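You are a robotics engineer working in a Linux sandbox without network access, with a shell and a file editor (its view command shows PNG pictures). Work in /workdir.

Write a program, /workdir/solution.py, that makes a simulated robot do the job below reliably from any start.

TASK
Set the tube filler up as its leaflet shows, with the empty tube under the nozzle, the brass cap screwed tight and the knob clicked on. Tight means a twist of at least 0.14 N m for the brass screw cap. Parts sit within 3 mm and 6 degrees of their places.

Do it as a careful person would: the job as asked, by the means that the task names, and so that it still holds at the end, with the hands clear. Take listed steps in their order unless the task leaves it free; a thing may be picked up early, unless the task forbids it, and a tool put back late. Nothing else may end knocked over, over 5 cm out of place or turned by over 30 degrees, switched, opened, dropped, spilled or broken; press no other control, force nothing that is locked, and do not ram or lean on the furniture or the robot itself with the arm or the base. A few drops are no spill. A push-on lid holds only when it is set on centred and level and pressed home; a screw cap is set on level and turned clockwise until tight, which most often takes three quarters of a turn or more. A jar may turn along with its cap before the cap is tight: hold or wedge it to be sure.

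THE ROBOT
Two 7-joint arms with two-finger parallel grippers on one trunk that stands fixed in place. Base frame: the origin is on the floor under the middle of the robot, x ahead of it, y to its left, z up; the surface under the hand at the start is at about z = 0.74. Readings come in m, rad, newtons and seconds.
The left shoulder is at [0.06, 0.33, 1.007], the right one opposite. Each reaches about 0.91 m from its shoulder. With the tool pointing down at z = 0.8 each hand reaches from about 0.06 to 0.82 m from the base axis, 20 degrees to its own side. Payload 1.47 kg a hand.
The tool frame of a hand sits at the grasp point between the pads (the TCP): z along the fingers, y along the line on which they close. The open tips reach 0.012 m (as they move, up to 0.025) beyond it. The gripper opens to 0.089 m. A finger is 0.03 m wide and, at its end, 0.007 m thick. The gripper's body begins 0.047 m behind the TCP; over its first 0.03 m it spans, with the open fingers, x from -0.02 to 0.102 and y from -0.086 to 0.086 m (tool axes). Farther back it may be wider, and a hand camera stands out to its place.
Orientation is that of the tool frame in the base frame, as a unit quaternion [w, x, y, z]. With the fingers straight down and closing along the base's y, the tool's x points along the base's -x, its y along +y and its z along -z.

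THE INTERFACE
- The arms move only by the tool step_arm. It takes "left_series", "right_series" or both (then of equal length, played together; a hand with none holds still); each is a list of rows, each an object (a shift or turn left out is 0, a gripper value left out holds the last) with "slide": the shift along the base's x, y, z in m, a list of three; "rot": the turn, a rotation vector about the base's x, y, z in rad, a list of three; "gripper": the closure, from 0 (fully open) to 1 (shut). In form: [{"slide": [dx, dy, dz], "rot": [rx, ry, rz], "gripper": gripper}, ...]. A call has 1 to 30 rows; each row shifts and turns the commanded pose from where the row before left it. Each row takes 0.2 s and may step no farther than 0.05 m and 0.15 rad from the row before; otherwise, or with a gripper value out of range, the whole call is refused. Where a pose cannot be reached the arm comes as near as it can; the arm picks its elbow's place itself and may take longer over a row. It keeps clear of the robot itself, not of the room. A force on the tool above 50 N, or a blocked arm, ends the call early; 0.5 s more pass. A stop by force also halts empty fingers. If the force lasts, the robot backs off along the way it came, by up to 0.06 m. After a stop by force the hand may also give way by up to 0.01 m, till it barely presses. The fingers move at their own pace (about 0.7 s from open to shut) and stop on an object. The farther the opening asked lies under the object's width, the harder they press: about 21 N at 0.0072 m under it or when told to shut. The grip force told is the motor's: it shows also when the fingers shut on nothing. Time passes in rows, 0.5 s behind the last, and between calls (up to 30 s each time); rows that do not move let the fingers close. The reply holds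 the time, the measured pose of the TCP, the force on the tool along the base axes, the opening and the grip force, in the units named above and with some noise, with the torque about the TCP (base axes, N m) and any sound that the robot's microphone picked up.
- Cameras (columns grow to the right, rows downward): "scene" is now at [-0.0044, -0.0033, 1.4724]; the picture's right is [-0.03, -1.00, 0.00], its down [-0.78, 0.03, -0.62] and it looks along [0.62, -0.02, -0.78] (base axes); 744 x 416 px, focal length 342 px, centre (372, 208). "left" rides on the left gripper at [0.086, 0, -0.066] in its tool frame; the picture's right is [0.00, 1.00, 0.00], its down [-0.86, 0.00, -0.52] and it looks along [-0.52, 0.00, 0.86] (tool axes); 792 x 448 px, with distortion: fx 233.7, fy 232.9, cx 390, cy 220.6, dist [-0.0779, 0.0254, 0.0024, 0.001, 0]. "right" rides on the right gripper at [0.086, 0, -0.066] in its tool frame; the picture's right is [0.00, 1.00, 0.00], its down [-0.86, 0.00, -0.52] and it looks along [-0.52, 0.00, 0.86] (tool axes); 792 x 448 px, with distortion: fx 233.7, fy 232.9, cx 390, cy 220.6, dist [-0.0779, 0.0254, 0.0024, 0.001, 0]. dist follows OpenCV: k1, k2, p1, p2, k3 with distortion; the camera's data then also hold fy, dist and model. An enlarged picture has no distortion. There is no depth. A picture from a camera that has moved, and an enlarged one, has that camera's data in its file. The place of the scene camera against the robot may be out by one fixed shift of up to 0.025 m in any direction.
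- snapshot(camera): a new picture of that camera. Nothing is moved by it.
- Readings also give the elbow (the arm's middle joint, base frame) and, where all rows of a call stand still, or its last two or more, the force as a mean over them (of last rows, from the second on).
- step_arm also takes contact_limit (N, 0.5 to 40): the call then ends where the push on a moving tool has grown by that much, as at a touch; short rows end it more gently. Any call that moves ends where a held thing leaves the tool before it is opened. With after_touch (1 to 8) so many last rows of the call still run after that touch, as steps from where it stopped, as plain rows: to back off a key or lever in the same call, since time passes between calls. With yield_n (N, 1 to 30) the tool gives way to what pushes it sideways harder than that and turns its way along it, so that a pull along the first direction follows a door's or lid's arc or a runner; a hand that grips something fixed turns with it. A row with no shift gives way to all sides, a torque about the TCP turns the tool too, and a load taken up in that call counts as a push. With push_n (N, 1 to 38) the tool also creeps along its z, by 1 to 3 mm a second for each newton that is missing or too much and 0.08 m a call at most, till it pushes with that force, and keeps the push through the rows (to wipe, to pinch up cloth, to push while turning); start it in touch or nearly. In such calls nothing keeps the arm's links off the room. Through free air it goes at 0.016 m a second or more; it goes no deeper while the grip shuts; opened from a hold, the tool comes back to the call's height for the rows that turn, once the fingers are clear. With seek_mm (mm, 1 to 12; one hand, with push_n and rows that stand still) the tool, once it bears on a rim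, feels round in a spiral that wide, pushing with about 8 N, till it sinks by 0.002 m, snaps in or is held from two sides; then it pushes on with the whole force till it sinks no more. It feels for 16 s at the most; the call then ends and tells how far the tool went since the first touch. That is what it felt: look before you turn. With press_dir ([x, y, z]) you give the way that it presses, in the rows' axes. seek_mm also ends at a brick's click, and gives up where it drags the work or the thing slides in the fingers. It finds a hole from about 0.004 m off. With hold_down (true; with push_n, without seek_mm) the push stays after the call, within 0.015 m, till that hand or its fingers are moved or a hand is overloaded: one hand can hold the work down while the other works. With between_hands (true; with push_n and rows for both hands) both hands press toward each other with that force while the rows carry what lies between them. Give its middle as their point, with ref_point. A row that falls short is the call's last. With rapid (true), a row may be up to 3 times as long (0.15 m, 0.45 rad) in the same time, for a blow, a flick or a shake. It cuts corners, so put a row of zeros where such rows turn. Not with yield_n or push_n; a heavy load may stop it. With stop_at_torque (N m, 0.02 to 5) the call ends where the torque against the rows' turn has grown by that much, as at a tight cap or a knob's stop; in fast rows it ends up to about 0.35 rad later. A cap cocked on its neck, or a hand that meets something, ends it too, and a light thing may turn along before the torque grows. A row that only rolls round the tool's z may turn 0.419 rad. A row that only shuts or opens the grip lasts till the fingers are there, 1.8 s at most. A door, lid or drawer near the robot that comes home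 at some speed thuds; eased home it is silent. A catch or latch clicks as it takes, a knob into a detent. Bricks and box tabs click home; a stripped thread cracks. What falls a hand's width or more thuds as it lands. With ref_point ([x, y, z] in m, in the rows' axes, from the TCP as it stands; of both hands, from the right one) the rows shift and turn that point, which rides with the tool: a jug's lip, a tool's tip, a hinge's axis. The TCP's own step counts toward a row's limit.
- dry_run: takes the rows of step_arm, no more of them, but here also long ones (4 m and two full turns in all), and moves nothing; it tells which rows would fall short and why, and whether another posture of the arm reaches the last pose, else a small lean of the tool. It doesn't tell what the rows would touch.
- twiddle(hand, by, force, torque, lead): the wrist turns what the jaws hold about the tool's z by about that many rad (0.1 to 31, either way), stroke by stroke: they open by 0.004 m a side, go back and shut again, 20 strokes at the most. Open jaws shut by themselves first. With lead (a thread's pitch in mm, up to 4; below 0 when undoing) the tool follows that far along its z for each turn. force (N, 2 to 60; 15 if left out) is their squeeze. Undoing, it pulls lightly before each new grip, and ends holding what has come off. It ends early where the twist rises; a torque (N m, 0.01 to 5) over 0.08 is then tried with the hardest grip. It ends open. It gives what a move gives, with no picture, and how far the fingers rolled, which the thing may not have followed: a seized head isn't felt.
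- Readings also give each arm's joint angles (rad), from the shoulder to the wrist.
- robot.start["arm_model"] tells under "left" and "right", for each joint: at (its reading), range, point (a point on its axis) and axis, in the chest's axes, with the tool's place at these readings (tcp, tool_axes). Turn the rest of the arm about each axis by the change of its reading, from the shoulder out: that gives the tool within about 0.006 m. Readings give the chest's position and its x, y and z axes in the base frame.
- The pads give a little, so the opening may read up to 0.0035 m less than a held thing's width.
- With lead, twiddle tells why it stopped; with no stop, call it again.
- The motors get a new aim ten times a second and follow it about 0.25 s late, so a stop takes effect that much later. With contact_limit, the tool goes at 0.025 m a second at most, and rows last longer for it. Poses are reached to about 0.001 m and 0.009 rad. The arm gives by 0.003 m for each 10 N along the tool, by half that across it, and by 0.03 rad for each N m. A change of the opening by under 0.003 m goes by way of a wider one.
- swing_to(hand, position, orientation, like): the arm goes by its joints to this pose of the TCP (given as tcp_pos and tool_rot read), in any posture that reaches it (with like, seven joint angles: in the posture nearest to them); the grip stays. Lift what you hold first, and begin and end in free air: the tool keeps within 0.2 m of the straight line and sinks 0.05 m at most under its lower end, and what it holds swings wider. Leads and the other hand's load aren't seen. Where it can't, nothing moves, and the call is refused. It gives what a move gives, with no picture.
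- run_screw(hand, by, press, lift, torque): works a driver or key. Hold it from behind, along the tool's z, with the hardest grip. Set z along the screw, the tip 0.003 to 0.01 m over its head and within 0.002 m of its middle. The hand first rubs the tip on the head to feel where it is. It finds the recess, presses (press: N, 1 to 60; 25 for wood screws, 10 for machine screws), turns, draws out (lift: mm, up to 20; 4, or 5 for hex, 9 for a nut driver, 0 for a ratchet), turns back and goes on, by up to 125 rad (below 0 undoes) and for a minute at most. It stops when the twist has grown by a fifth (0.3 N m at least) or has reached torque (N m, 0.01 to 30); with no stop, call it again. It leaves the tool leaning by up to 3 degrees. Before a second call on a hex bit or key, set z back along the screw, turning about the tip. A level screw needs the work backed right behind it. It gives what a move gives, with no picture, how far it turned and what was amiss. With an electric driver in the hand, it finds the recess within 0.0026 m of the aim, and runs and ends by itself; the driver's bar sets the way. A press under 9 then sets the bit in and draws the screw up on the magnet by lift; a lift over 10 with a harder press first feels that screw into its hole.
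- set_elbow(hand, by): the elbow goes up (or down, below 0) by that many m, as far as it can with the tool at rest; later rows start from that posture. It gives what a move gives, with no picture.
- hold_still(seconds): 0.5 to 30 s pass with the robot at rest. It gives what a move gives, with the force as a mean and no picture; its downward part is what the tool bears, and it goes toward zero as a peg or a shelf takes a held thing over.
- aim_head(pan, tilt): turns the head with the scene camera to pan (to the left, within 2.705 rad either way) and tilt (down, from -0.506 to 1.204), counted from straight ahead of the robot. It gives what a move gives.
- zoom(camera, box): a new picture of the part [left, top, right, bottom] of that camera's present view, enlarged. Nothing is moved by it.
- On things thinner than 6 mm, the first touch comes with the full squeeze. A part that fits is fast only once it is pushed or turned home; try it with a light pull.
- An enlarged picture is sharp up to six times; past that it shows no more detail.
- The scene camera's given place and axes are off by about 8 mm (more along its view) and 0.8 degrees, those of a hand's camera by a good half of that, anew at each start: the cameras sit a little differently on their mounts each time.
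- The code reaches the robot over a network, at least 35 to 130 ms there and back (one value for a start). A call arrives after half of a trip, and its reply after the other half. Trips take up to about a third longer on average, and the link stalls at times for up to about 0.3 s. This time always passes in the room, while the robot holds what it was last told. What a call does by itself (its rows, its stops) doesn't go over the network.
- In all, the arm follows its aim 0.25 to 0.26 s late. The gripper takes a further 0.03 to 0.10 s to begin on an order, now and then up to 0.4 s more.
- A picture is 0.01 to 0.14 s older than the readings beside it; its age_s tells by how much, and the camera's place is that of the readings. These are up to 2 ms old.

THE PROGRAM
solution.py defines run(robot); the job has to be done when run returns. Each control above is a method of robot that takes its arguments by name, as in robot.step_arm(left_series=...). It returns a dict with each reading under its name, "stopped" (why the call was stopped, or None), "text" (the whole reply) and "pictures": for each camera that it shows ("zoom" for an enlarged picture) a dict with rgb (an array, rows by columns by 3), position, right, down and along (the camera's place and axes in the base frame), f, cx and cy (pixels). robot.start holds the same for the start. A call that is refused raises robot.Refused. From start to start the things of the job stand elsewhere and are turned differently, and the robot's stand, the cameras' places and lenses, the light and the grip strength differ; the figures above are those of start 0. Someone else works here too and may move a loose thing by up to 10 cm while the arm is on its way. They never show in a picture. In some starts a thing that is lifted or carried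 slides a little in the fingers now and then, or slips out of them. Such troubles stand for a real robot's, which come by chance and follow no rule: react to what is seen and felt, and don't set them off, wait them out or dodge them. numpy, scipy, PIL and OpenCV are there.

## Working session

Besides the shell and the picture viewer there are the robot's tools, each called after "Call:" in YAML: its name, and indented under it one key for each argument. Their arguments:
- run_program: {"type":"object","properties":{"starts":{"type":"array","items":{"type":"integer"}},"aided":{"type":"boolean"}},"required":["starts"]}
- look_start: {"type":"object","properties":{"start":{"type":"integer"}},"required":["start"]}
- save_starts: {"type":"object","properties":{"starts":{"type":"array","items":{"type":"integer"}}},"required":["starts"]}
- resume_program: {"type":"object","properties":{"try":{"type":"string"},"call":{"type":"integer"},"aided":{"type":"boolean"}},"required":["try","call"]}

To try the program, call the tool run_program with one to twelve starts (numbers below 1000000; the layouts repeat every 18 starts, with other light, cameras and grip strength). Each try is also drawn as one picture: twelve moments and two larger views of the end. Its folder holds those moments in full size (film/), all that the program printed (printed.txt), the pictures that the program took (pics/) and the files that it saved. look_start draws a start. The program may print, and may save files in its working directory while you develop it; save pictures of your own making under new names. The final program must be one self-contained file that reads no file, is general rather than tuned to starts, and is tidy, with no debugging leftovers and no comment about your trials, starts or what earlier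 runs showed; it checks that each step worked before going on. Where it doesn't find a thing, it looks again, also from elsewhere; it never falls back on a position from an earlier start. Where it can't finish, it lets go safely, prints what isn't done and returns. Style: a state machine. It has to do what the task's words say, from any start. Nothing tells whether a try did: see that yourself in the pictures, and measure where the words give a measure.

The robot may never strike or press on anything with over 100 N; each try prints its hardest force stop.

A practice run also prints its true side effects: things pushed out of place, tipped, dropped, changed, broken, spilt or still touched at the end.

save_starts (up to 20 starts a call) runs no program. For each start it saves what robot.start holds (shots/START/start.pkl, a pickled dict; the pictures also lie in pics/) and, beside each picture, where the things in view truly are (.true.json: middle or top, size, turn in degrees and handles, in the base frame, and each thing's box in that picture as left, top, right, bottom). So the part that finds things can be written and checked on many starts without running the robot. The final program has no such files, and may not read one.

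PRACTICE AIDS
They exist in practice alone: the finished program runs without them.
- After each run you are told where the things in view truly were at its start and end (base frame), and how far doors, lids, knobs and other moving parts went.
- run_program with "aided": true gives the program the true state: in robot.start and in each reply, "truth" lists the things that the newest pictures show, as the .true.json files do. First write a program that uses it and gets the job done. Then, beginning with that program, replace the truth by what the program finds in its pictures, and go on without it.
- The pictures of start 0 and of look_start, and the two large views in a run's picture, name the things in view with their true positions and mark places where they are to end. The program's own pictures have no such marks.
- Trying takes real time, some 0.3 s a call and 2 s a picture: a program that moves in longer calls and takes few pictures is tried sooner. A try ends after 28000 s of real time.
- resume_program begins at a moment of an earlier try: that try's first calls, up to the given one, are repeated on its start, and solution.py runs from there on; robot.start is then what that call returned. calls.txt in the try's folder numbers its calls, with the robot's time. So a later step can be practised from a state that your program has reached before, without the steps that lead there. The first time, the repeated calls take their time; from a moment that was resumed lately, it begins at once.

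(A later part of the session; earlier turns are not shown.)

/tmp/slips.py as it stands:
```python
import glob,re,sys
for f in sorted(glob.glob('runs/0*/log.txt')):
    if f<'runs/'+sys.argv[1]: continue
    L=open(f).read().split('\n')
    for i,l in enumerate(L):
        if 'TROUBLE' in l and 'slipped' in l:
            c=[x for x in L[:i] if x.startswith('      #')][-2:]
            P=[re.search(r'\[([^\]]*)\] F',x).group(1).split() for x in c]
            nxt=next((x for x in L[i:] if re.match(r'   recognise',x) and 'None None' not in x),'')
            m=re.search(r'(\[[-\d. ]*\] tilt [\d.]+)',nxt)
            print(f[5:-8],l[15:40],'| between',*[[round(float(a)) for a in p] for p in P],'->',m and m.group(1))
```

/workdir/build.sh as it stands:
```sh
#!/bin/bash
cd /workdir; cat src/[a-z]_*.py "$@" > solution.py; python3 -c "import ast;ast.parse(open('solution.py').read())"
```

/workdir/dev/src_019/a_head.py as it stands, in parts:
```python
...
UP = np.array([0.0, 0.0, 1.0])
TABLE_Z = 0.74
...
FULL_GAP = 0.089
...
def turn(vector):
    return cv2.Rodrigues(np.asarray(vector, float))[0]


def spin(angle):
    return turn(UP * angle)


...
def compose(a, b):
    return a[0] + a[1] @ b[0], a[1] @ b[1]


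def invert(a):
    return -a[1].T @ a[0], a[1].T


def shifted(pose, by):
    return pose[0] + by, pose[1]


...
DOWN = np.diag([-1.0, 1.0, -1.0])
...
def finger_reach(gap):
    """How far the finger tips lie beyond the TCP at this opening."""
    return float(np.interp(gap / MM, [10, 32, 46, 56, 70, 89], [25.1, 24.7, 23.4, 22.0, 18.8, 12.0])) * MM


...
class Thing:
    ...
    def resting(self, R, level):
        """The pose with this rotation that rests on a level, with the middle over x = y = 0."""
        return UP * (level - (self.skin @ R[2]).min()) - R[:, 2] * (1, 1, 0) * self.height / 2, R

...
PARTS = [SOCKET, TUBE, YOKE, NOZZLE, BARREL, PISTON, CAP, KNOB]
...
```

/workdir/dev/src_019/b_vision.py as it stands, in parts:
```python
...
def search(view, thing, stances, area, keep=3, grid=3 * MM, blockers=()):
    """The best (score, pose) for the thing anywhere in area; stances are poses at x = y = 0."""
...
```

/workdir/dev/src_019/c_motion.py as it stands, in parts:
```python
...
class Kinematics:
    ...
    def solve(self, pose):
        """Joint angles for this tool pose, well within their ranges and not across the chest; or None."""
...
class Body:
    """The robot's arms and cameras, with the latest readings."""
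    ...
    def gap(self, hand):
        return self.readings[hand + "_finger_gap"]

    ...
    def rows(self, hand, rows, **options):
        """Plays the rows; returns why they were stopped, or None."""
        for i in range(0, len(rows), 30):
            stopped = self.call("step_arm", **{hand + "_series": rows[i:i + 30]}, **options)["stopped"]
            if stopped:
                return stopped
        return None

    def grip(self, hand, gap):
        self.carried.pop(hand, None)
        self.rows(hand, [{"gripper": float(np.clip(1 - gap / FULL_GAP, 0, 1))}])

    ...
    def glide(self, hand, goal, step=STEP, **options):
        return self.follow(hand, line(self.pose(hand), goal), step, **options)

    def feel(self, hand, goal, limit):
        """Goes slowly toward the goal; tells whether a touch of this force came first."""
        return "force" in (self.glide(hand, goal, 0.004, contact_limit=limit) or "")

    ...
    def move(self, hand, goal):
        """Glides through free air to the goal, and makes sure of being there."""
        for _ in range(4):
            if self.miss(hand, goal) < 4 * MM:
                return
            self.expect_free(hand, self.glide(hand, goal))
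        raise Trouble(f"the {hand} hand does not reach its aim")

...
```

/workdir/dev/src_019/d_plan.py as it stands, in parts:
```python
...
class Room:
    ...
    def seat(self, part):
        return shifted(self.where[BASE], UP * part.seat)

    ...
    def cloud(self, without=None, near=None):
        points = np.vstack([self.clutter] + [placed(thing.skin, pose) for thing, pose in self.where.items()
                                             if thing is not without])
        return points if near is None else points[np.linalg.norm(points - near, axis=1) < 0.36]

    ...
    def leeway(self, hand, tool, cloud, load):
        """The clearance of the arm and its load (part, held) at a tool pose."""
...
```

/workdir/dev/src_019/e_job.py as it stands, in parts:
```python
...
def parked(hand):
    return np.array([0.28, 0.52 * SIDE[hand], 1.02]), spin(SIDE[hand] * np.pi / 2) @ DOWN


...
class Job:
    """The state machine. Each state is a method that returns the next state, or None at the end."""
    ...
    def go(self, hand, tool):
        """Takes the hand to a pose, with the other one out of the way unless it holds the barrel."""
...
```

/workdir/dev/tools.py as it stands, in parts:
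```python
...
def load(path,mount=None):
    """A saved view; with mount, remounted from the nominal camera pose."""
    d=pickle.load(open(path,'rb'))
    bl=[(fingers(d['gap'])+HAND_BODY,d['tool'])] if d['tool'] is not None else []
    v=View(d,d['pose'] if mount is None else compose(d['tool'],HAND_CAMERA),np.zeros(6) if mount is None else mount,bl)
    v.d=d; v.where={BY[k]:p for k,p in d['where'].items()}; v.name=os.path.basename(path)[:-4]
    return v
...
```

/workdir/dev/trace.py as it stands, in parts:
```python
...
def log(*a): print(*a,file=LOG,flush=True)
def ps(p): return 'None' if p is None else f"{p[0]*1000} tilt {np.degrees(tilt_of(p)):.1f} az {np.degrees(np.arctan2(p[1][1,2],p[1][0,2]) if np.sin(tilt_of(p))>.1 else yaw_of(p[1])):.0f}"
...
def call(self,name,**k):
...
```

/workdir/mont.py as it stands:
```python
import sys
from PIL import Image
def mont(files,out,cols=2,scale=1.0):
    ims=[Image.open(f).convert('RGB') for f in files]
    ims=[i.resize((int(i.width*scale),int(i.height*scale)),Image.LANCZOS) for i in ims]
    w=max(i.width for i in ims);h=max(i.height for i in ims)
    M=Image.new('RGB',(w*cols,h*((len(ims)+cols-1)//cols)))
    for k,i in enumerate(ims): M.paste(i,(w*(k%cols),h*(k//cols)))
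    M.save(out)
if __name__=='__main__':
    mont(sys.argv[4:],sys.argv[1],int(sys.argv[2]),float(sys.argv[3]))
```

Call:
run_program:
  starts: [13,18,19,20,21,22,23,24,25,26]

```text
start 13: the program ran to its end; ended at 761 s after 338 calls; force stops 0; side effects: none; picture: runs/019_start13/film.png
truly, at the start (base frame, m): tube socket middle [0.697, 0.149, 0.761], turned -30.0 degrees; empty paint tube middle [0.489, 0.202, 0.785], turned -90.0 degrees; yoke middle [0.584, 0.178, 0.756], turned -90.0 degrees; brass nozzle middle [0.348, 0.014, 0.76], turned -136.0 degrees; steel barrel middle [0.632, -0.124, 0.771], turned 179.0 degrees; piston middle [0.434, 0.019, 0.781], turned -62.0 degrees; brass screw cap middle [0.454, -0.208, 0.747], turned 31.0 degrees; palm knob middle [0.655, -0.019, 0.752], turned -60.0 degrees
truly, at the end (base frame, m): tube socket middle [0.534, 0.001, 0.775], turned -30.0 degrees; empty paint tube middle [0.535, 0.001, 0.8], turned -120.0 degrees; yoke middle [0.534, 0.001, 0.852], turned -90.0 degrees; brass nozzle middle [0.533, 0.001, 0.85], turned 168.0 degrees; steel barrel middle [0.533, 0.001, 0.893], turned 169.0 degrees; piston middle [0.533, 0.001, 0.912], turned -49.0 degrees; brass screw cap middle [0.533, 0.001, 0.922], turned 61.0 degrees; palm knob middle [0.533, 0.001, 0.953], turned -61.0 degrees; brass-gear roll middle [0.527, -0.38, 0.774], turned -90.0 degrees; two-gear roll middle [0.599, -0.375, 0.774], turned -90.0 degrees; bearing comb middle [0.549, -0.74, 0.759], turned -90.0 degrees
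carry: the brass screw cap slipped out of the left hand
Done: all parts are fitted, the cap is tight and the knob is clicked on.

start 18: the program ran to its end; ended at 709 s after 329 calls; force stops 0; side effects: none; picture: runs/019_start18/film.png
truly, at the start (base frame, m): tube socket middle [0.676, 0.144, 0.761], turned -179.0 degrees; empty paint tube middle [0.489, 0.252, 0.785], turned -90.0 degrees; yoke middle [0.584, 0.228, 0.756], turned -90.0 degrees; brass nozzle middle [0.636, 0.083, 0.76], turned 84.0 degrees; steel barrel middle [0.725, -0.079, 0.771], turned 121.0 degrees; piston middle [0.428, -0.158, 0.781], turned 27.0 degrees; brass screw cap middle [0.42, -0.032, 0.747], turned 75.0 degrees; palm knob middle [0.506, -0.085, 0.752], turned -19.0 degrees
truly, at the end (base frame, m): tube socket middle [0.534, 0.05, 0.775], turned -178.0 degrees; empty paint tube middle [0.534, 0.05, 0.8], turned -105.0 degrees; yoke middle [0.534, 0.05, 0.852], turned -90.0 degrees; brass nozzle middle [0.534, 0.05, 0.85], turned 130.0 degrees; steel barrel middle [0.534, 0.051, 0.893], turned 122.0 degrees; piston middle [0.534, 0.05, 0.912], turned 42.0 degrees; brass screw cap middle [0.534, 0.051, 0.921], turned 104.0 degrees; palm knob middle [0.534, 0.05, 0.953], turned -34.0 degrees; brass-gear roll middle [0.527, -0.33, 0.774], turned -90.0 degrees; bearing comb middle [0.549, -0.69, 0.759], turned -90.0 degrees
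carry: the steel barrel slipped out of the right hand
Done: all parts are fitted, the cap is tight and the knob is clicked on.

start 19: the program ran to its end; ended at 683 s after 316 calls; force stops 0; side effects: none; picture: runs/019_start19/film.png
truly, at the start (base frame, m): tube socket middle [0.486, 0.11, 0.761], turned -55.0 degrees; empty paint tube middle [0.589, 0.152, 0.785], turned -90.0 degrees; yoke middle [0.684, 0.128, 0.756], turned -90.0 degrees; brass nozzle middle [0.697, -0.081, 0.76], turned -78.0 degrees; steel barrel middle [0.557, -0.209, 0.771], turned 64.0 degrees; piston middle [0.786, -0.064, 0.781], turned 114.0 degrees; brass screw cap middle [0.789, 0.015, 0.747], turned 111.0 degrees; palm knob middle [0.551, -0.022, 0.752], turned -61.0 degrees
truly, at the end (base frame, m): tube socket middle [0.635, -0.049, 0.775], turned -70.0 degrees; empty paint tube middle [0.635, -0.049, 0.8], turned -87.0 degrees; yoke middle [0.634, -0.05, 0.852], turned -90.0 degrees; brass nozzle middle [0.634, -0.051, 0.85], turned -168.0 degrees; steel barrel middle [0.635, -0.051, 0.893], turned 56.0 degrees; piston middle [0.635, -0.051, 0.912], turned 114.0 degrees; brass screw cap middle [0.635, -0.051, 0.921], turned 104.0 degrees; palm knob middle [0.635, -0.051, 0.953], turned -93.0 degrees; brass-gear roll middle [0.627, -0.43, 0.774], turned -90.0 degrees
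Done: all parts are fitted, the cap is tight and the knob is clicked on.

start 20: the program ran to its end; ended at 648 s after 295 calls; force stops 0; side effects: none; picture: runs/019_start20/film.png
truly, at the start (base frame, m): tube socket middle [0.729, -0.102, 0.761], turned -151.0 degrees; empty paint tube middle [0.539, 0.202, 0.785], turned -90.0 degrees; yoke middle [0.634, 0.178, 0.756], turned -90.0 degrees; brass nozzle middle [0.377, 0.0, 0.76], turned 47.0 degrees; steel barrel middle [0.635, -0.153, 0.771], turned 179.0 degrees; piston middle [0.459, -0.231, 0.781], turned 167.0 degrees; brass screw cap middle [0.718, -0.014, 0.747], turned 180.0 degrees; palm knob middle [0.585, -0.251, 0.752], turned -24.0 degrees; brass-gear roll middle [0.577, -0.38, 0.774], turned -90.0 degrees; two-gear roll middle [0.649, -0.375, 0.774], turned -90.0 degrees; black-gear roll middle [0.721, -0.372, 0.774], turned -90.0 degrees
truly, at the end (base frame, m): tube socket middle [0.584, 0.0, 0.775], turned -153.0 degrees; empty paint tube middle [0.584, -0.001, 0.8], turned -105.0 degrees; yoke middle [0.584, 0.001, 0.852], turned -90.0 degrees; brass nozzle middle [0.584, 0.001, 0.85], turned 105.0 degrees; steel barrel middle [0.584, 0.002, 0.893], turned 167.0 degrees; piston middle [0.584, 0.001, 0.912], turned -179.0 degrees; brass screw cap middle [0.584, 0.002, 0.921], turned 169.0 degrees; palm knob middle [0.584, 0.001, 0.953], turned -9.0 degrees; brass-gear roll middle [0.577, -0.38, 0.774], turned -90.0 degrees
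Done: all parts are fitted, the cap is tight and the knob is clicked on.

start 21: the program ran to its end; ended at 789 s after 347 calls; force stops 0; side effects: none; picture: runs/019_start21/film.png
truly, at the start (base frame, m): tube socket middle [0.566, 0.389, 0.761], turned -135.0 degrees; empty paint tube middle [0.539, 0.302, 0.785], turned -90.0 degrees; yoke middle [0.634, 0.278, 0.756], turned -90.0 degrees; brass nozzle middle [0.529, 0.196, 0.76], turned 23.0 degrees; steel barrel middle [0.687, -0.115, 0.771], turned 162.0 degrees; piston middle [0.718, 0.047, 0.781], turned -114.0 degrees; brass screw cap middle [0.406, 0.157, 0.747], turned -130.0 degrees; palm knob middle [0.567, -0.038, 0.752], turned -14.0 degrees; brass-gear roll middle [0.577, -0.28, 0.774], turned -90.0 degrees; two-gear roll middle [0.649, -0.275, 0.774], turned -90.0 degrees; black-gear roll middle [0.721, -0.272, 0.774], turned -90.0 degrees
truly, at the end (base frame, m): tube socket middle [0.584, 0.1, 0.775], turned 180.0 degrees; empty paint tube middle [0.584, 0.1, 0.8], turned -122.0 degrees; yoke middle [0.584, 0.1, 0.852], turned -90.0 degrees; brass nozzle middle [0.584, 0.1, 0.85], turned 45.0 degrees; steel barrel middle [0.584, 0.1, 0.893], turned 167.0 degrees; piston middle [0.584, 0.1, 0.912], turned -115.0 degrees; brass screw cap middle [0.584, 0.1, 0.921], turned -140.0 degrees; palm knob middle [0.584, 0.1, 0.953], turned 16.0 degrees; bearing comb middle [0.599, -0.64, 0.759], turned -90.0 degrees
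carry: the brass nozzle slipped out of the left hand
Done: all parts are fitted, the cap is tight and the knob is clicked on.

start 22: the program ran to its end; ended at 654 s after 301 calls; force stops 0; side effects: none; picture: runs/019_start22/film.png
truly, at the start (base frame, m): tube socket middle [0.675, -0.051, 0.761], turned -168.0 degrees; empty paint tube middle [0.489, 0.202, 0.785], turned -90.0 degrees; yoke middle [0.584, 0.178, 0.756], turned -90.0 degrees; brass nozzle middle [0.556, 0.301, 0.76], turned 129.0 degrees; steel barrel middle [0.639, 0.048, 0.771], turned -70.0 degrees; piston middle [0.562, -0.164, 0.781], turned -33.0 degrees; brass screw cap middle [0.386, -0.119, 0.747], turned 42.0 degrees; palm knob middle [0.401, 0.035, 0.752], turned 74.0 degrees; brass-gear roll middle [0.527, -0.38, 0.774], turned -90.0 degrees
truly, at the end (base frame, m): tube socket middle [0.534, 0.0, 0.775], turned -169.0 degrees; empty paint tube middle [0.534, 0.0, 0.8], turned -112.0 degrees; yoke middle [0.534, 0.0, 0.852], turned -90.0 degrees; brass nozzle middle [0.533, 0.0, 0.85], turned 145.0 degrees; steel barrel middle [0.534, 0.0, 0.893], turned -78.0 degrees; piston middle [0.533, -0.001, 0.912], turned -33.0 degrees; brass screw cap middle [0.534, 0.0, 0.921], turned 64.0 degrees; palm knob middle [0.533, -0.001, 0.953], turned 45.0 degrees; brass-gear roll middle [0.527, -0.38, 0.774], turned -90.0 degrees; two-gear roll middle [0.599, -0.375, 0.774], turned -90.0 degrees; bearing comb middle [0.549, -0.74, 0.759], turned -90.0 degrees
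Done: all parts are fitted, the cap is tight and the knob is clicked on.

start 23: the program ran to its end; ended at 663 s after 302 calls; force stops 0; side effects: none; picture: runs/019_start23/film.png
truly, at the start (base frame, m): tube socket middle [0.441, -0.054, 0.761], turned 140.0 degrees; empty paint tube middle [0.489, 0.202, 0.785], turned -90.0 degrees; yoke middle [0.584, 0.178, 0.756], turned -90.0 degrees; brass nozzle middle [0.686, 0.13, 0.76], turned 64.0 degrees; steel barrel middle [0.653, -0.114, 0.771], turned 170.0 degrees; piston middle [0.368, -0.12, 0.781], turned 91.0 degrees; brass screw cap middle [0.533, -0.178, 0.747], turned 64.0 degrees; palm knob middle [0.436, 0.077, 0.752], turned -81.0 degrees; brass-gear roll middle [0.527, -0.38, 0.774], turned -90.0 degrees; two-gear roll middle [0.599, -0.375, 0.774], turned -90.0 degrees; black-gear roll middle [0.671, -0.372, 0.774], turned -90.0 degrees
truly, at the end (base frame, m): tube socket middle [0.534, 0.001, 0.775], turned 141.0 degrees; empty paint tube middle [0.533, 0.0, 0.8], turned -119.0 degrees; yoke middle [0.534, 0.0, 0.852], turned -90.0 degrees; brass nozzle middle [0.534, -0.001, 0.85], turned 46.0 degrees; steel barrel middle [0.534, -0.001, 0.893], turned 178.0 degrees; piston middle [0.534, 0.0, 0.912], turned 136.0 degrees; brass screw cap middle [0.534, -0.001, 0.922], turned 45.0 degrees; palm knob middle [0.534, 0.0, 0.953], turned -104.0 degrees; brass-gear roll middle [0.527, -0.38, 0.774], turned -90.0 degrees; two-gear roll middle [0.599, -0.375, 0.774], turned -90.0 degrees; bearing comb middle [0.549, -0.74, 0.759], turned -90.0 degrees
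Done: all parts are fitted, the cap is tight and the knob is clicked on.

start 24: the program ran to its end; ended at 727 s after 323 calls; force stops 0; side effects: none; picture: runs/019_start24/film.png
truly, at the start (base frame, m): tube socket middle [0.724, 0.066, 0.761], turned -47.0 degrees; empty paint tube middle [0.539, 0.152, 0.785], turned -90.0 degrees; yoke middle [0.634, 0.128, 0.756], turned -90.0 degrees; brass nozzle middle [0.42, -0.019, 0.76], turned -166.0 degrees; steel barrel middle [0.42, -0.132, 0.771], turned 119.0 degrees; piston middle [0.639, -0.249, 0.781], turned -172.0 degrees; brass screw cap middle [0.711, -0.069, 0.747], turned 138.0 degrees; palm knob middle [0.495, 0.022, 0.752], turned 80.0 degrees; brass-gear roll middle [0.577, -0.43, 0.774], turned -90.0 degrees; two-gear roll middle [0.649, -0.425, 0.774], turned -90.0 degrees
truly, at the end (base frame, m): tube socket middle [0.585, -0.05, 0.775], turned -1.0 degrees; empty paint tube middle [0.585, -0.049, 0.8], turned -90.0 degrees; yoke middle [0.585, -0.05, 0.852], turned -90.0 degrees; brass nozzle middle [0.584, -0.05, 0.85], turned 164.0 degrees; steel barrel middle [0.585, -0.05, 0.893], turned 145.0 degrees; piston middle [0.585, -0.05, 0.912], turned -157.0 degrees; brass screw cap middle [0.585, -0.05, 0.921], turned 136.0 degrees; palm knob middle [0.585, -0.05, 0.953], turned 101.0 degrees; brass-gear roll middle [0.577, -0.43, 0.774], turned -90.0 degrees
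carry: the tube socket slipped out of the left hand
Done: all parts are fitted, the cap is tight and the knob is clicked on.

start 25: the program ran to its end; ended at 667 s after 302 calls; force stops 0; side effects: none; picture: runs/019_start25/film.png
truly, at the start (base frame, m): tube socket middle [0.413, 0.114, 0.761], turned -170.0 degrees; empty paint tube middle [0.489, 0.202, 0.785], turned -90.0 degrees; yoke middle [0.584, 0.178, 0.756], turned -90.0 degrees; brass nozzle middle [0.626, 0.029, 0.76], turned 140.0 degrees; steel barrel middle [0.542, -0.217, 0.771], turned 46.0 degrees; piston middle [0.445, -0.168, 0.781], turned -85.0 degrees; brass screw cap middle [0.622, -0.091, 0.747], turned -11.0 degrees; palm knob middle [0.373, -0.017, 0.752], turned -125.0 degrees; brass-gear roll middle [0.527, -0.38, 0.774], turned -90.0 degrees; two-gear roll middle [0.599, -0.375, 0.774], turned -90.0 degrees; black-gear roll middle [0.671, -0.372, 0.774], turned -90.0 degrees
truly, at the end (base frame, m): tube socket middle [0.534, 0.0, 0.775], turned 160.0 degrees; empty paint tube middle [0.535, 0.0, 0.8], turned -119.0 degrees; yoke middle [0.534, 0.0, 0.852], turned -90.0 degrees; brass nozzle middle [0.535, -0.001, 0.85], turned -145.0 degrees; steel barrel middle [0.535, -0.001, 0.893], turned 49.0 degrees; piston middle [0.535, -0.001, 0.912], turned -69.0 degrees; brass screw cap middle [0.535, -0.001, 0.922], turned -19.0 degrees; palm knob middle [0.535, -0.001, 0.953], turned -140.0 degrees; brass-gear roll middle [0.527, -0.38, 0.774], turned -90.0 degrees; two-gear roll middle [0.599, -0.375, 0.774], turned -90.0 degrees; bearing comb middle [0.549, -0.74, 0.759], turned -90.0 degrees
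Done: all parts are fitted, the cap is tight and the knob is clicked on.

start 26: the program ran to its end; ended at 704 s after 324 calls; force stops 0; side effects: none; picture: runs/019_start26/film.png
truly, at the start (base frame, m): tube socket middle [0.7, 0.242, 0.761], turned 21.0 degrees; empty paint tube middle [0.539, 0.152, 0.785], turned -90.0 degrees; yoke middle [0.634, 0.128, 0.756], turned -90.0 degrees; brass nozzle middle [0.378, -0.107, 0.76], turned 78.0 degrees; steel barrel middle [0.661, -0.285, 0.771], turned -134.0 degrees; piston middle [0.688, -0.086, 0.781], turned -65.0 degrees; brass screw cap middle [0.432, -0.004, 0.747], turned -170.0 degrees; palm knob middle [0.754, -0.115, 0.752], turned -109.0 degrees; brass-gear roll middle [0.577, -0.43, 0.774], turned -90.0 degrees; two-gear roll middle [0.649, -0.425, 0.774], turned -90.0 degrees
truly, at the end (base frame, m): tube socket middle [0.585, -0.05, 0.775], turned 5.0 degrees; empty paint tube middle [0.585, -0.049, 0.8], turned -83.0 degrees; yoke middle [0.584, -0.05, 0.852], turned -90.0 degrees; brass nozzle middle [0.584, -0.049, 0.85], turned 122.0 degrees; steel barrel middle [0.584, -0.049, 0.893], turned -126.0 degrees; piston middle [0.584, -0.049, 0.912], turned -66.0 degrees; brass screw cap middle [0.584, -0.049, 0.921], turned 168.0 degrees; palm knob middle [0.584, -0.049, 0.953], turned -109.0 degrees; brass-gear roll middle [0.577, -0.43, 0.774], turned -90.0 degrees
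take: the brass screw cap slipped out of the left hand
Done: all parts are fitted, the cap is tight and the knob is clicked on.
```

```bash
cd /workdir; mkdir -p dev/src_019 && cp src/*.py dev/src_019/; python3 /tmp/slips.py 019; cat > dev/stats.py <<'EOF'
import glob,re,sys,collections
C=collections.defaultdict(list)
for f in sorted(glob.glob(f'runs/{sys.argv[1]}_start*/log.txt')):
    run=f.split('start')[1].split('/')[0]; part=None; n=0
    for l in open(f):
        if l.startswith('== '):
            w=l.split(' #')[0].split(); st,part=w[1],w[-1]
            if st in('study','put_aside','look_for','recover','give_up'): C['states '+st].append(run+':'+part)
        elif l.startswith('   lower False'): C['lower false'].append(f"{run}:{part}:{l.split()[3]}")
        elif l.startswith('   placed'):
            w=l.split(); C['placed score '+part].append(float(w[3]))
            if w[2]!='True': C['placed false'].append(run+':'+part+l[15:60])
        elif l.startswith('   confirm'):
            w=l.split(); C['confirm '+part].append(w[2] if w[2]=='None' else float(w[2]))
        elif l.startswith('   sight'): C['sight '+part].append(float(l.split()[2]))
        elif 'twiddle keys' in l: C['twiddle '+run].append(re.search(r"rolled', ([-\d.]+)",l).group(1))
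        elif l.startswith('END'): C['end'].append(run+':'+(re.search(r'(\d+\.\d*) *\] tilt',l) or [0,'?'])[1])
for k in sorted(C):
    v=C[k]
    if k.split()[0] in('placed','confirm','sight') and k!='placed false': print(k,sorted(x for x in v if x!='None')[:4],'None*%d'%v.count('None') if 'None' in v else '')
    elif not k.startswith('twiddle'): print(k,*v)
print('twiddle',[round(sum(map(float,C[k])),1) for k in C if k.startswith('twiddle')])
EOF
python3 dev/stats.py 019
```

```text
019_start13 brass screw cap slipped o | between [445, -196, 814] [501, -96, 960] -> [ 474.58 -145.63  740.  ] tilt 0.0
019_start18 steel barrel slipped out  | between [695, -90, 830] [605, 15, 944] -> [647.01 -28.22 740.  ] tilt 0.0
019_start21 brass nozzle slipped out  | between [530, 187, 820] [529, 187, 946] -> [474.49  27.67 742.25] tilt 48.5
019_start24 tube socket slipped out o | between [582, -48, 851] [584, -48, 819] -> [576.49 -39.6  768.5 ] tilt 74.3
019_start26 brass screw cap slipped o | between [432, -3, 764] [432, -3, 788] -> [432.14  -3.25 740.  ] tilt 0.0
confirm barrel [0.51, 0.56, 0.6, 0.6] None*1
confirm cap [0.59, 0.64, 0.75, 0.76] 
confirm knob [0.7, 0.73, 0.74, 0.76] None*1
confirm nozzle [0.79, 0.81, 0.82, 0.85] None*1
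confirm piston [0.69, 0.7, 0.72, 0.74] 
confirm socket [0.77, 0.79, 0.81, 0.81] 
confirm tube [0.59, 0.63, 0.65, 0.66] 
confirm yoke [0.79, 0.8, 0.8, 0.8] 
end 13:914.34 18:914.3 19:914.2 20:914.27 21:913.94 22:914.21 23:914.41 24:914.26 25:913.87 26:914.19
lower false 13:nozzle:8.3 13:piston:53.4 13:piston:52.9 22:socket:6.3 25:piston:54.7 25:cap:24.0
placed score barrel [0.4, 0.42, 0.43, 0.45] 
placed score cap [0.69, 0.7, 0.71, 0.72] 
placed score knob [0.73, 0.79, 0.82, 0.82] 
placed score nozzle [0.63, 0.79, 0.8, 0.81] 
placed score piston [0.45, 0.48, 0.5, 0.51] 
placed score socket [0.51, 0.53, 0.54, 0.56] 
placed score tube [0.58, 0.6, 0.6, 0.61] 
placed score yoke [0.68, 0.7, 0.73, 0.73] 
sight barrel [0.69, 0.69, 0.7, 0.73] 
sight cap [0.54, 0.59, 0.6, 0.6] 
sight knob [0.7, 0.71, 0.71, 0.74] 
sight nozzle [0.63, 0.75, 0.76, 0.77] 
sight piston [0.43, 0.59, 0.61, 0.62] 
sight socket [0.43, 0.65, 0.69, 0.7] 
sight tube [0.48, 0.5, 0.51, 0.52] 
sight yoke [0.69, 0.72, 0.73, 0.74] 
states look_for 13:cap 18:barrel 21:nozzle 24:socket 26:cap
states recover 13:cap 18:barrel 21:nozzle 24:socket 26:cap
states study 13:cap 18:barrel 21:nozzle 21:nozzle 24:socket 26:cap
twiddle [12.7, 12.5, 12.4, 12.5, 12.4, 12.5, 12.5, 12.4, 12.3, 12.3]
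```

```bash
cd /workdir && cat > dev/drops.py <<'EOF'


# ================= development only: drops each part once, to practise the recovery
DROPPED=set(); SEED=[0]; DROP_PARTS=PARTS
_carry=Job.carry
def carry(self):
    part,body,g=self.part,self.body,self.grasp
    if part in DROPPED or part not in DROP_PARTS: return _carry(self)
    DROPPED.add(part); rng=np.random.default_rng([PARTS.index(part),SEED[0],int(abs(body.robot.start['left_tcp_pos'][0])*1e4),int(abs(body.robot.start['right_tcp_pos'][1])*1e4)])
    here=compose(body.pose(g.hand),g.held); seat=self.room.seat(part)
    for k in range(60):
        tilt=rng.uniform(0.4,1.3); a=rng.uniform(0,2*np.pi); R=turn([tilt*np.cos(a),tilt*np.sin(a),0])@here[1]
        t=rng.uniform(0.1,1.0); xy=(here[0]+(seat[0]-here[0])*t+rng.normal(0,.02,3))*(1,1,0)
        pose=shifted(part.resting(R,TABLE_Z+rng.uniform(.04,.1)+k*.003),xy); tool=compose(pose,invert(g.held))
        q=body.arms[g.hand].solve(tool)
        if q is not None and self.room.leeway(g.hand,tool,self.room.cloud(),(part,g.held))>.02: break
    else: return _carry(self)
    self.go(g.hand,tool); log('   DROP',part.name,ps(pose))
    body.rows(g.hand,[{'gripper':float(np.clip(1-(part.width+.02)/FULL_GAP,0,1))}])
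    body.call('hold_still',seconds=1.0)
carry.__name__='carry'; Job.carry=carry
EOF
./build.sh dev/trace.py dev/drops.py
```

```text
(no output)
```

Call:
run_program:
  starts: [27,28,29,30]

```text
start 27: the program ran to its end; ended at 1042 s after 296 calls; force stops 0; side effects: none; picture: runs/020_start27/film.png
truly, at the start (base frame, m): tube socket middle [0.611, 0.235, 0.761], turned 87.0 degrees; empty paint tube middle [0.489, 0.152, 0.785], turned -90.0 degrees; yoke middle [0.584, 0.128, 0.756], turned -90.0 degrees; brass nozzle middle [0.677, 0.019, 0.76], turned -51.0 degrees; steel barrel middle [0.45, -0.183, 0.771], turned 7.0 degrees; piston middle [0.659, -0.111, 0.781], turned 2.0 degrees; brass screw cap middle [0.445, 0.005, 0.747], turned -83.0 degrees; palm knob middle [0.355, -0.239, 0.752], turned 30.0 degrees
truly, at the end (base frame, m): tube socket middle [0.534, -0.05, 0.775], turned 83.0 degrees; empty paint tube middle [0.546, 0.107, 0.749], turned -5.0 degrees; yoke middle [0.584, 0.128, 0.756], turned -90.0 degrees; brass nozzle middle [0.677, 0.019, 0.76], turned -51.0 degrees; steel barrel middle [0.45, -0.183, 0.771], turned 7.0 degrees; piston middle [0.659, -0.111, 0.781], turned 2.0 degrees; brass screw cap middle [0.445, 0.005, 0.747], turned -83.0 degrees; palm knob middle [0.355, -0.239, 0.752], turned 30.0 degrees; brass-gear roll middle [0.527, -0.43, 0.774], turned -90.0 degrees; two-gear roll middle [0.599, -0.425, 0.774], turned -90.0 degrees
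carry: the tube socket slipped out of the left hand
carry: the empty tube slipped out of the left hand
plan_grasp: there is no way to grasp the empty tube
plan_grasp: there is no way to grasp the empty tube
plan_grasp: there is no way to grasp the empty tube
plan_grasp: there is no way to grasp the empty tube
plan_grasp: there is no way to grasp the empty tube
plan_grasp: there is no way to grasp the empty tube
plan_grasp: there is no way to grasp the empty tube
plan_grasp: there is no way to grasp the empty tube
plan_grasp: there is no way to grasp the empty tube
plan_grasp: there is no way to grasp the empty tube
plan_grasp: there is no way to grasp the empty tube
Not done: fitting the empty tube, fitting the yoke, fitting the brass nozzle, fitting the steel barrel, fitting the piston, fitting the brass screw cap, fitting the palm knob, tightening the cap

start 28: the program ran to its end; ended at 1965 s after 547 calls; force stops 0; side effects: none; picture: runs/020_start28/film.png
truly, at the start (base frame, m): tube socket middle [0.661, 0.092, 0.761], turned -138.0 degrees; empty paint tube middle [0.489, 0.152, 0.785], turned -90.0 degrees; yoke middle [0.584, 0.128, 0.756], turned -90.0 degrees; brass nozzle middle [0.452, 0.254, 0.76], turned -28.0 degrees; steel barrel middle [0.425, 0.093, 0.771], turned -132.0 degrees; piston middle [0.407, -0.073, 0.781], turned -126.0 degrees; brass screw cap middle [0.466, -0.291, 0.747], turned -164.0 degrees; palm knob middle [0.677, -0.068, 0.752], turned -157.0 degrees; brass-gear roll middle [0.527, -0.43, 0.774], turned -90.0 degrees; two-gear roll middle [0.599, -0.425, 0.774], turned -90.0 degrees
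truly, at the end (base frame, m): tube socket middle [0.534, -0.05, 0.775], turned 146.0 degrees; empty paint tube middle [0.557, 0.046, 0.749], turned 83.0 degrees; yoke middle [0.583, 0.129, 0.756], turned -90.0 degrees; brass nozzle middle [0.452, 0.254, 0.76], turned -28.0 degrees; steel barrel middle [0.425, 0.093, 0.771], turned -132.0 degrees; piston middle [0.407, -0.073, 0.781], turned -126.0 degrees; brass screw cap middle [0.466, -0.291, 0.747], turned -164.0 degrees; palm knob middle [0.677, -0.068, 0.752], turned -157.0 degrees; brass-gear roll middle [0.527, -0.43, 0.774], turned -90.0 degrees; two-gear roll middle [0.599, -0.425, 0.774], turned -90.0 degrees
carry: the tube socket slipped out of the left hand
take: the tube socket is not between the fingers
carry: the empty tube slipped out of the left hand
study: the right hand was stopped in row 12 (right hand): the arm was blocked (hand on something outside); the commanded pose is now the measured one
look_for: the empty tube is nowhere to be seen
plan_grasp: there is no way to grasp the empty tube
plan_grasp: there is no way to grasp the empty tube
plan_grasp: there is no way to grasp the empty tube
plan_grasp: there is no way to grasp the empty tube
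plan_grasp: there is no way to grasp the empty tube
Not done: fitting the empty tube, fitting the yoke, fitting the brass nozzle, fitting the steel barrel, fitting the piston, fitting the brass screw cap, fitting the palm knob, tightening the cap

start 29: the program ran to its end; ended at 2778 s after 1019 calls; force stops 0; side effects: none; picture: runs/020_start29/film.png
truly, at the start (base frame, m): tube socket middle [0.73, 0.005, 0.761], turned -94.0 degrees; empty paint tube middle [0.489, 0.202, 0.785], turned -90.0 degrees; yoke middle [0.584, 0.178, 0.756], turned -90.0 degrees; brass nozzle middle [0.465, 0.047, 0.76], turned -140.0 degrees; steel barrel middle [0.676, -0.211, 0.771], turned 98.0 degrees; piston middle [0.683, -0.095, 0.781], turned 180.0 degrees; brass screw cap middle [0.649, 0.038, 0.747], turned 77.0 degrees; palm knob middle [0.491, -0.188, 0.752], turned 112.0 degrees; brass-gear roll middle [0.527, -0.38, 0.774], turned -90.0 degrees; two-gear roll middle [0.599, -0.375, 0.774], turned -90.0 degrees; black-gear roll middle [0.671, -0.372, 0.774], turned -90.0 degrees
truly, at the end (base frame, m): tube socket middle [0.534, 0.0, 0.775], turned -3.0 degrees; empty paint tube middle [0.534, -0.001, 0.8], turned -178.0 degrees; yoke middle [0.534, 0.001, 0.852], turned -90.0 degrees; brass nozzle middle [0.534, 0.0, 0.85], turned -25.0 degrees; steel barrel middle [0.534, 0.0, 0.893], turned 25.0 degrees; piston middle [0.535, 0.0, 0.912], turned 170.0 degrees; brass screw cap middle [0.534, 0.0, 0.921], turned 67.0 degrees; palm knob middle [0.535, 0.0, 0.953], turned 54.0 degrees; brass-gear roll middle [0.527, -0.38, 0.774], turned -90.0 degrees; two-gear roll middle [0.599, -0.381, 0.774], turned -90.0 degrees;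 bearing comb middle [0.549, -0.74, 0.759], turned -90.0 degrees
carry: the tube socket slipped out of the left hand
carry: the empty tube slipped out of the left hand
carry: the yoke slipped out of the left hand
carry: the brass nozzle slipped out of the right hand
recover: the right hand fell short on its way
recover: the right hand fell short on its way
recover: the right hand fell short on its way
recover: the right hand fell short on its way
recover: the right hand does not reach its aim
recover: the right hand does not reach its aim
recover: the right hand does not reach its aim
carry: the steel barrel slipped out of the right hand
carry: the piston slipped out of the right hand
look_for: the piston is nowhere to be seen
carry: the brass screw cap slipped out of the left hand
take: the brass screw cap is not between the fingers
carry: the palm knob slipped out of the right hand
Done: all parts are fitted, the cap is tight and the knob is clicked on.

start 30: the program ran to its end; ended at 1219 s after 334 calls; force stops 0; side effects: none; picture: runs/020_start30/film.png
truly, at the start (base frame, m): tube socket middle [0.689, 0.153, 0.761], turned 14.0 degrees; empty paint tube middle [0.489, 0.102, 0.785], turned -90.0 degrees; yoke middle [0.584, 0.078, 0.756], turned -90.0 degrees; brass nozzle middle [0.593, -0.091, 0.76], turned -72.0 degrees; steel barrel middle [0.642, -0.204, 0.771], turned 130.0 degrees; piston middle [0.666, -0.05, 0.781], turned -20.0 degrees; brass screw cap middle [0.41, -0.063, 0.747], turned 14.0 degrees; palm knob middle [0.49, -0.23, 0.752], turned 175.0 degrees; brass-gear roll middle [0.527, -0.48, 0.774], turned -90.0 degrees; two-gear roll middle [0.599, -0.475, 0.774], turned -90.0 degrees
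truly, at the end (base frame, m): tube socket middle [0.534, -0.1, 0.775], turned -60.0 degrees; empty paint tube middle [0.524, 0.094, 0.749], turned 172.0 degrees; yoke middle [0.584, 0.078, 0.756], turned -90.0 degrees; brass nozzle middle [0.593, -0.091, 0.76], turned -72.0 degrees; steel barrel middle [0.642, -0.204, 0.771], turned 130.0 degrees; piston middle [0.666, -0.05, 0.781], turned -20.0 degrees; brass screw cap middle [0.41, -0.063, 0.747], turned 14.0 degrees; palm knob middle [0.49, -0.23, 0.752], turned 175.0 degrees; brass-gear roll middle [0.527, -0.48, 0.774], turned -90.0 degrees; two-gear roll middle [0.599, -0.475, 0.774], turned -90.0 degrees
carry: the tube socket slipped out of the left hand
carry: the empty tube slipped out of the left hand
plan_grasp: there is no way to grasp the empty tube
plan_grasp: there is no way to grasp the empty tube
plan_grasp: there is no way to grasp the empty tube
plan_grasp: there is no way to grasp the empty tube
plan_grasp: there is no way to grasp the empty tube
plan_grasp: there is no way to grasp the empty tube
plan_grasp: there is no way to grasp the empty tube
plan_grasp: there is no way to grasp the empty tube
plan_grasp: there is no way to grasp the empty tube
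plan_grasp: there is no way to grasp the empty tube
plan_grasp: there is no way to grasp the empty tube
Not done: fitting the empty tube, fitting the yoke, fitting the brass nozzle, fitting the steel barrel, fitting the piston, fitting the brass screw cap, fitting the palm knob, tightening the cap
```

```bash
cd /workdir; for s in 27 28 30; do grep 'DROP\|recognise\|TROUBLE' runs/020_start$s/log.txt | sed -n '/DROP empty/,$p' | cut -c1-170 | uniq | head -5; done; python3 mont.py /tmp/m.png 2 0.8 $(ls runs/020_start27/v*study_tube.jpg | head -2) $(ls runs/020_start28/v*study_tube.jpg | tail -2) $(ls runs/020_start30/v*study_tube.jpg | head -2)
```

```text
   DROP empty tube [510.09 115.52 842.07] tilt 27.2 az 79
   recognise ['v026', 'v027'] [0.46, 0.52] [549.71 146.39 750.  ] tilt 90.0 az -95 believed [526.34  43.06 762.  ] tilt 90.0 az 89
!! TROUBLE there is no way to grasp the empty tube
   recognise ['v029', 'v030'] [0.48, 0.4] [549.65 146.51 750.  ] tilt 90.0 az -95 believed [549.71 146.39 750.  ] tilt 90.0 az -95
!! TROUBLE there is no way to grasp the empty tube
   DROP empty tube [493.94  41.18 815.2 ] tilt 60.7 az 76
   recognise ['v036', 'v037'] None None believed [ 828.25 -121.64  750.  ] tilt 90.0 az 160
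   recognise ['v039', 'v040'] None None believed [527.1   67.33 750.  ] tilt 90.0 az 90
   recognise ['v042', 'v043'] None None believed [747.83 -84.87 750.  ] tilt 90.0 az 42
   recognise ['v050', 'v051'] None None believed [ 896.32 -489.81  750.  ] tilt 90.0 az -161
   DROP empty tube [477.85  51.78 811.38] tilt 30.5 az 55
   recognise ['v025', 'v026'] None None believed [659.2  -63.47 740.  ] tilt 0.0 az 0
   recognise ['v028', 'v029'] None None believed [ 822.   -271.41  750.  ] tilt 90.0 az -26
   recognise ['v031', 'v032'] [0.54, 0.43] [517.31  55.16 750.  ] tilt 90.0 az 81 believed [518.28  54.7  750.  ] tilt 90.0 az 81
!! TROUBLE there is no way to grasp the empty tube
```

View /tmp/m.png

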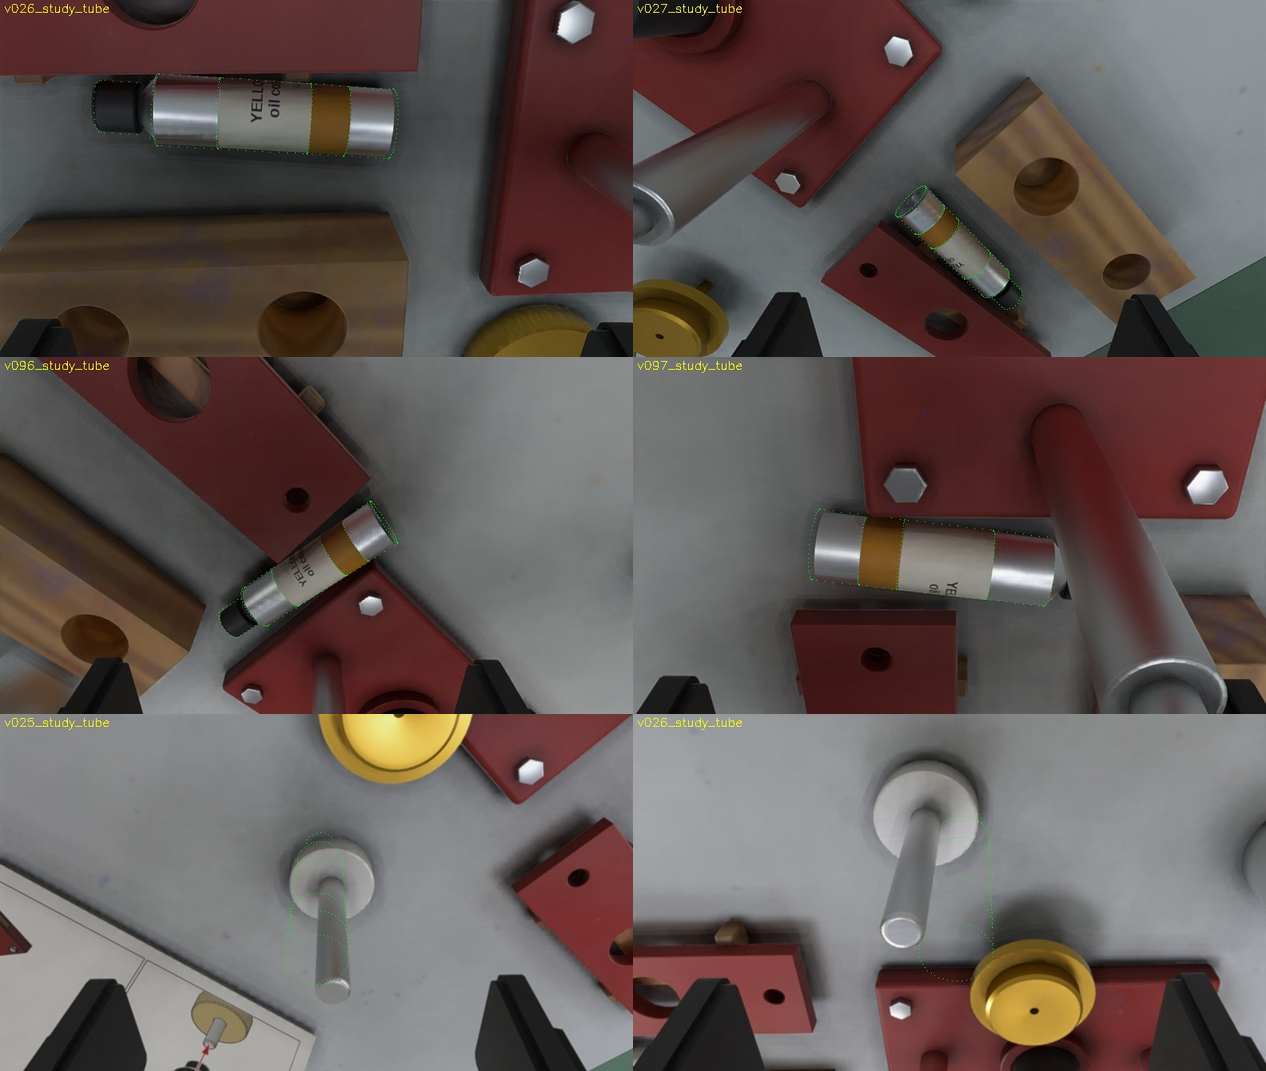

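```bash
cd /workdir && grep -m1 '== plan_grasp empty' runs/020_start27/log.txt; grep -B6 -m1 'TROUBLE the right hand was stopped' runs/020_start28/log.txt | cut -c1-200; echo; grep -B7 -A14 -m1 'TROUBLE the right hand fell' runs/020_start29/log.txt | cut -c1-190; cat > dev/e9.py <<'EOF'

def run(robot):
    import pickle
    st=pickle.load(open('/workdir/shots/9/start.pkl','rb'))
    class R:
        start=dict(st,**{k:v for k,v in robot.start.items() if k!='pictures'}); Refused=robot.Refused
        def __getattr__(s,n): return getattr(robot,n)
    b=Body(R()); h='left'
    b.glide('right',shifted(b.pose('right'),UP*.12)); b.glide('right',parked('right'))
    b.grip(h,0); top=np.array([.546,.103,.76]); Rr=spin(np.pi/2)@DOWN
    tool=top+UP*finger_reach(0),Rr
    b.glide(h,shifted(b.pose(h),UP*.1)); b.move(h,shifted(tool,UP*.15)); b.move(h,shifted(tool,UP*.02)); print(b.feel(h,shifted(tool,-UP*.006),2),b.pose(h)[0],b.gap(h))
    print(b.rows(h,[{}]*3+[{'slide':[0.0004*0,0.005,0]}]*16,push_n=4,press_dir=[0,0,-1]),b.pose(h)[0],b.readings['left_ft_force'])
    b.glide(h,shifted(b.pose(h),UP*.05))
EOF
./build.sh dev/e9.py
```

```text
== plan_grasp empty tube #157 t=405.7 cpu=155
== study empty tube #352 t=1162.0 cpu=467
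      #353 1171.4 step_arm r n5  [ 734.5 -556.4  987.3] F [-0.1, 0.3, -0.1] gap 0.0885 0.0 q [ 0.1  0.8 -0.1  1.4 -1.1] 
      #354 1178.0 step_arm r n30  [ 637.9 -697.5  987. ] F [-0.1, 0.3, 0.3] gap 0.0885 0.0 q [-0.3  0.6  0.3  1.6  1.7] 
      #355 1180.3 step_arm r n8  [ 611.9 -727.2  988.3] F [-0.8, 0.4, 0.4] gap 0.0885 0.0 q [-0.4  0.6  0.3  1.6  2.4] 
      #356 1182.6 step_arm r n8  [ 610.4 -724.7  829.8] F [-0.2, 0.3, -0.7] gap 0.0885 0.1 q [-0.4  1.1  0.4  1.2  2.4] 
      #359 1186.9 step_arm r n30  [ 614.1 -719.2  826.2] F [-0.4, -0.5, 0.6] gap 0.0885 0.0 q [-0.3  1.1  0.3  1.2  1.9] ['stops so far: 1', 'stopped in row 12 (right hand): the arm was blocked (hand 
!! TROUBLE the right hand was stopped in row 12 (right hand): the arm was blocked (hand on something outside); the commanded pose is now the measured one

      #255 603.5 step_arm r n29  [446.2  14.  827.3] F [-0.2, 0.6, -2.6] gap 0.0515 18.8 q [0.4 2.3 2.  0.4 2.4] 
      #256 604.5 step_arm r n2  [446.3  15.3 881.3] F [0.1, 1.5, -1.6] gap 0.0515 18.7 q [0.5 2.4 1.8 0.4 2.7] 
   DROP brass nozzle [455.13  46.73 858.29] tilt 51.1 az -108
      #257 605.7 step_arm r n1  [446.6  15.4 881.4] F [-0.4, -0.9, -0.2] gap 0.072 0.1 q [0.5 2.4 1.8 0.5 2.7] 
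== recover brass nozzle #257 t=605.7 cpu=112
      #258 608.1 step_arm r n9  [433.9 -21.4 936.1] F [0.6, -0.3, -0.1] gap 0.072 0.1 q [0.4 2.5 1.6 0.6 2.9] 
      #259 609.5 step_arm r n5  [434.1 -21.3 974.4] F [0.6, 0.3, -0.2] gap 0.072 0.1 q [0.7 2.5 1.5 0.7 3.1] 
!! TROUBLE the right hand fell short on its way
== recover brass nozzle #259 t=609.5 cpu=112
      #260 610.8 step_arm r n9  [432.2 -27.  979.4] F [0.9, -0.4, -0.9] gap 0.072 0.1 q [0.9 2.5 1.6 0.9 3.1] 
      #261 611.6 step_arm r n2  [432.4 -26.8 981.6] F [1.1, 0.0, -0.1] gap 0.072 0.1 q [0.9 2.5 1.6 0.9 3.1] 
!! TROUBLE the right hand fell short on its way
== recover brass nozzle #261 t=611.6 cpu=112
      #262 612.6 step_arm r n9  [432.3 -29.4 984.2] F [-0.1, 0.0, -0.1] gap 0.072 0.0 q [0.9 2.5 1.6 0.9 3.1] 
      #263 613.5 step_arm r n2  [432.  -29.8 985.8] F [-0.1, -0.2, 0.2] gap 0.072 0.0 q [0.9 2.5 1.6 1.  3.1] 
!! TROUBLE the right hand fell short on its way
== recover brass nozzle #263 t=613.5 cpu=112
      #264 614.5 step_arm r n9  [430.9 -31.7 987.6] F [-0.3, 0.5, 0.2] gap 0.072 0.0 q [0.9 2.5 1.6 1.  3.1] 
      #265 615.4 step_arm r n2  [432.1 -32.5 989.7] F [0.5, -0.2, -0.1] gap 0.072 0.1 q [0.9 2.5 1.6 1.  3.1] 
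!! TROUBLE the right hand fell short on its way
== recover brass nozzle #265 t=615.4 cpu=112
      #266 616.4 step_arm r n9  [430.8 -34.3 991.4] F [-0.9, -0.6, 0.3] gap 0.072 0.2 q [0.9 2.5 1.6 1.  3.1] 
```

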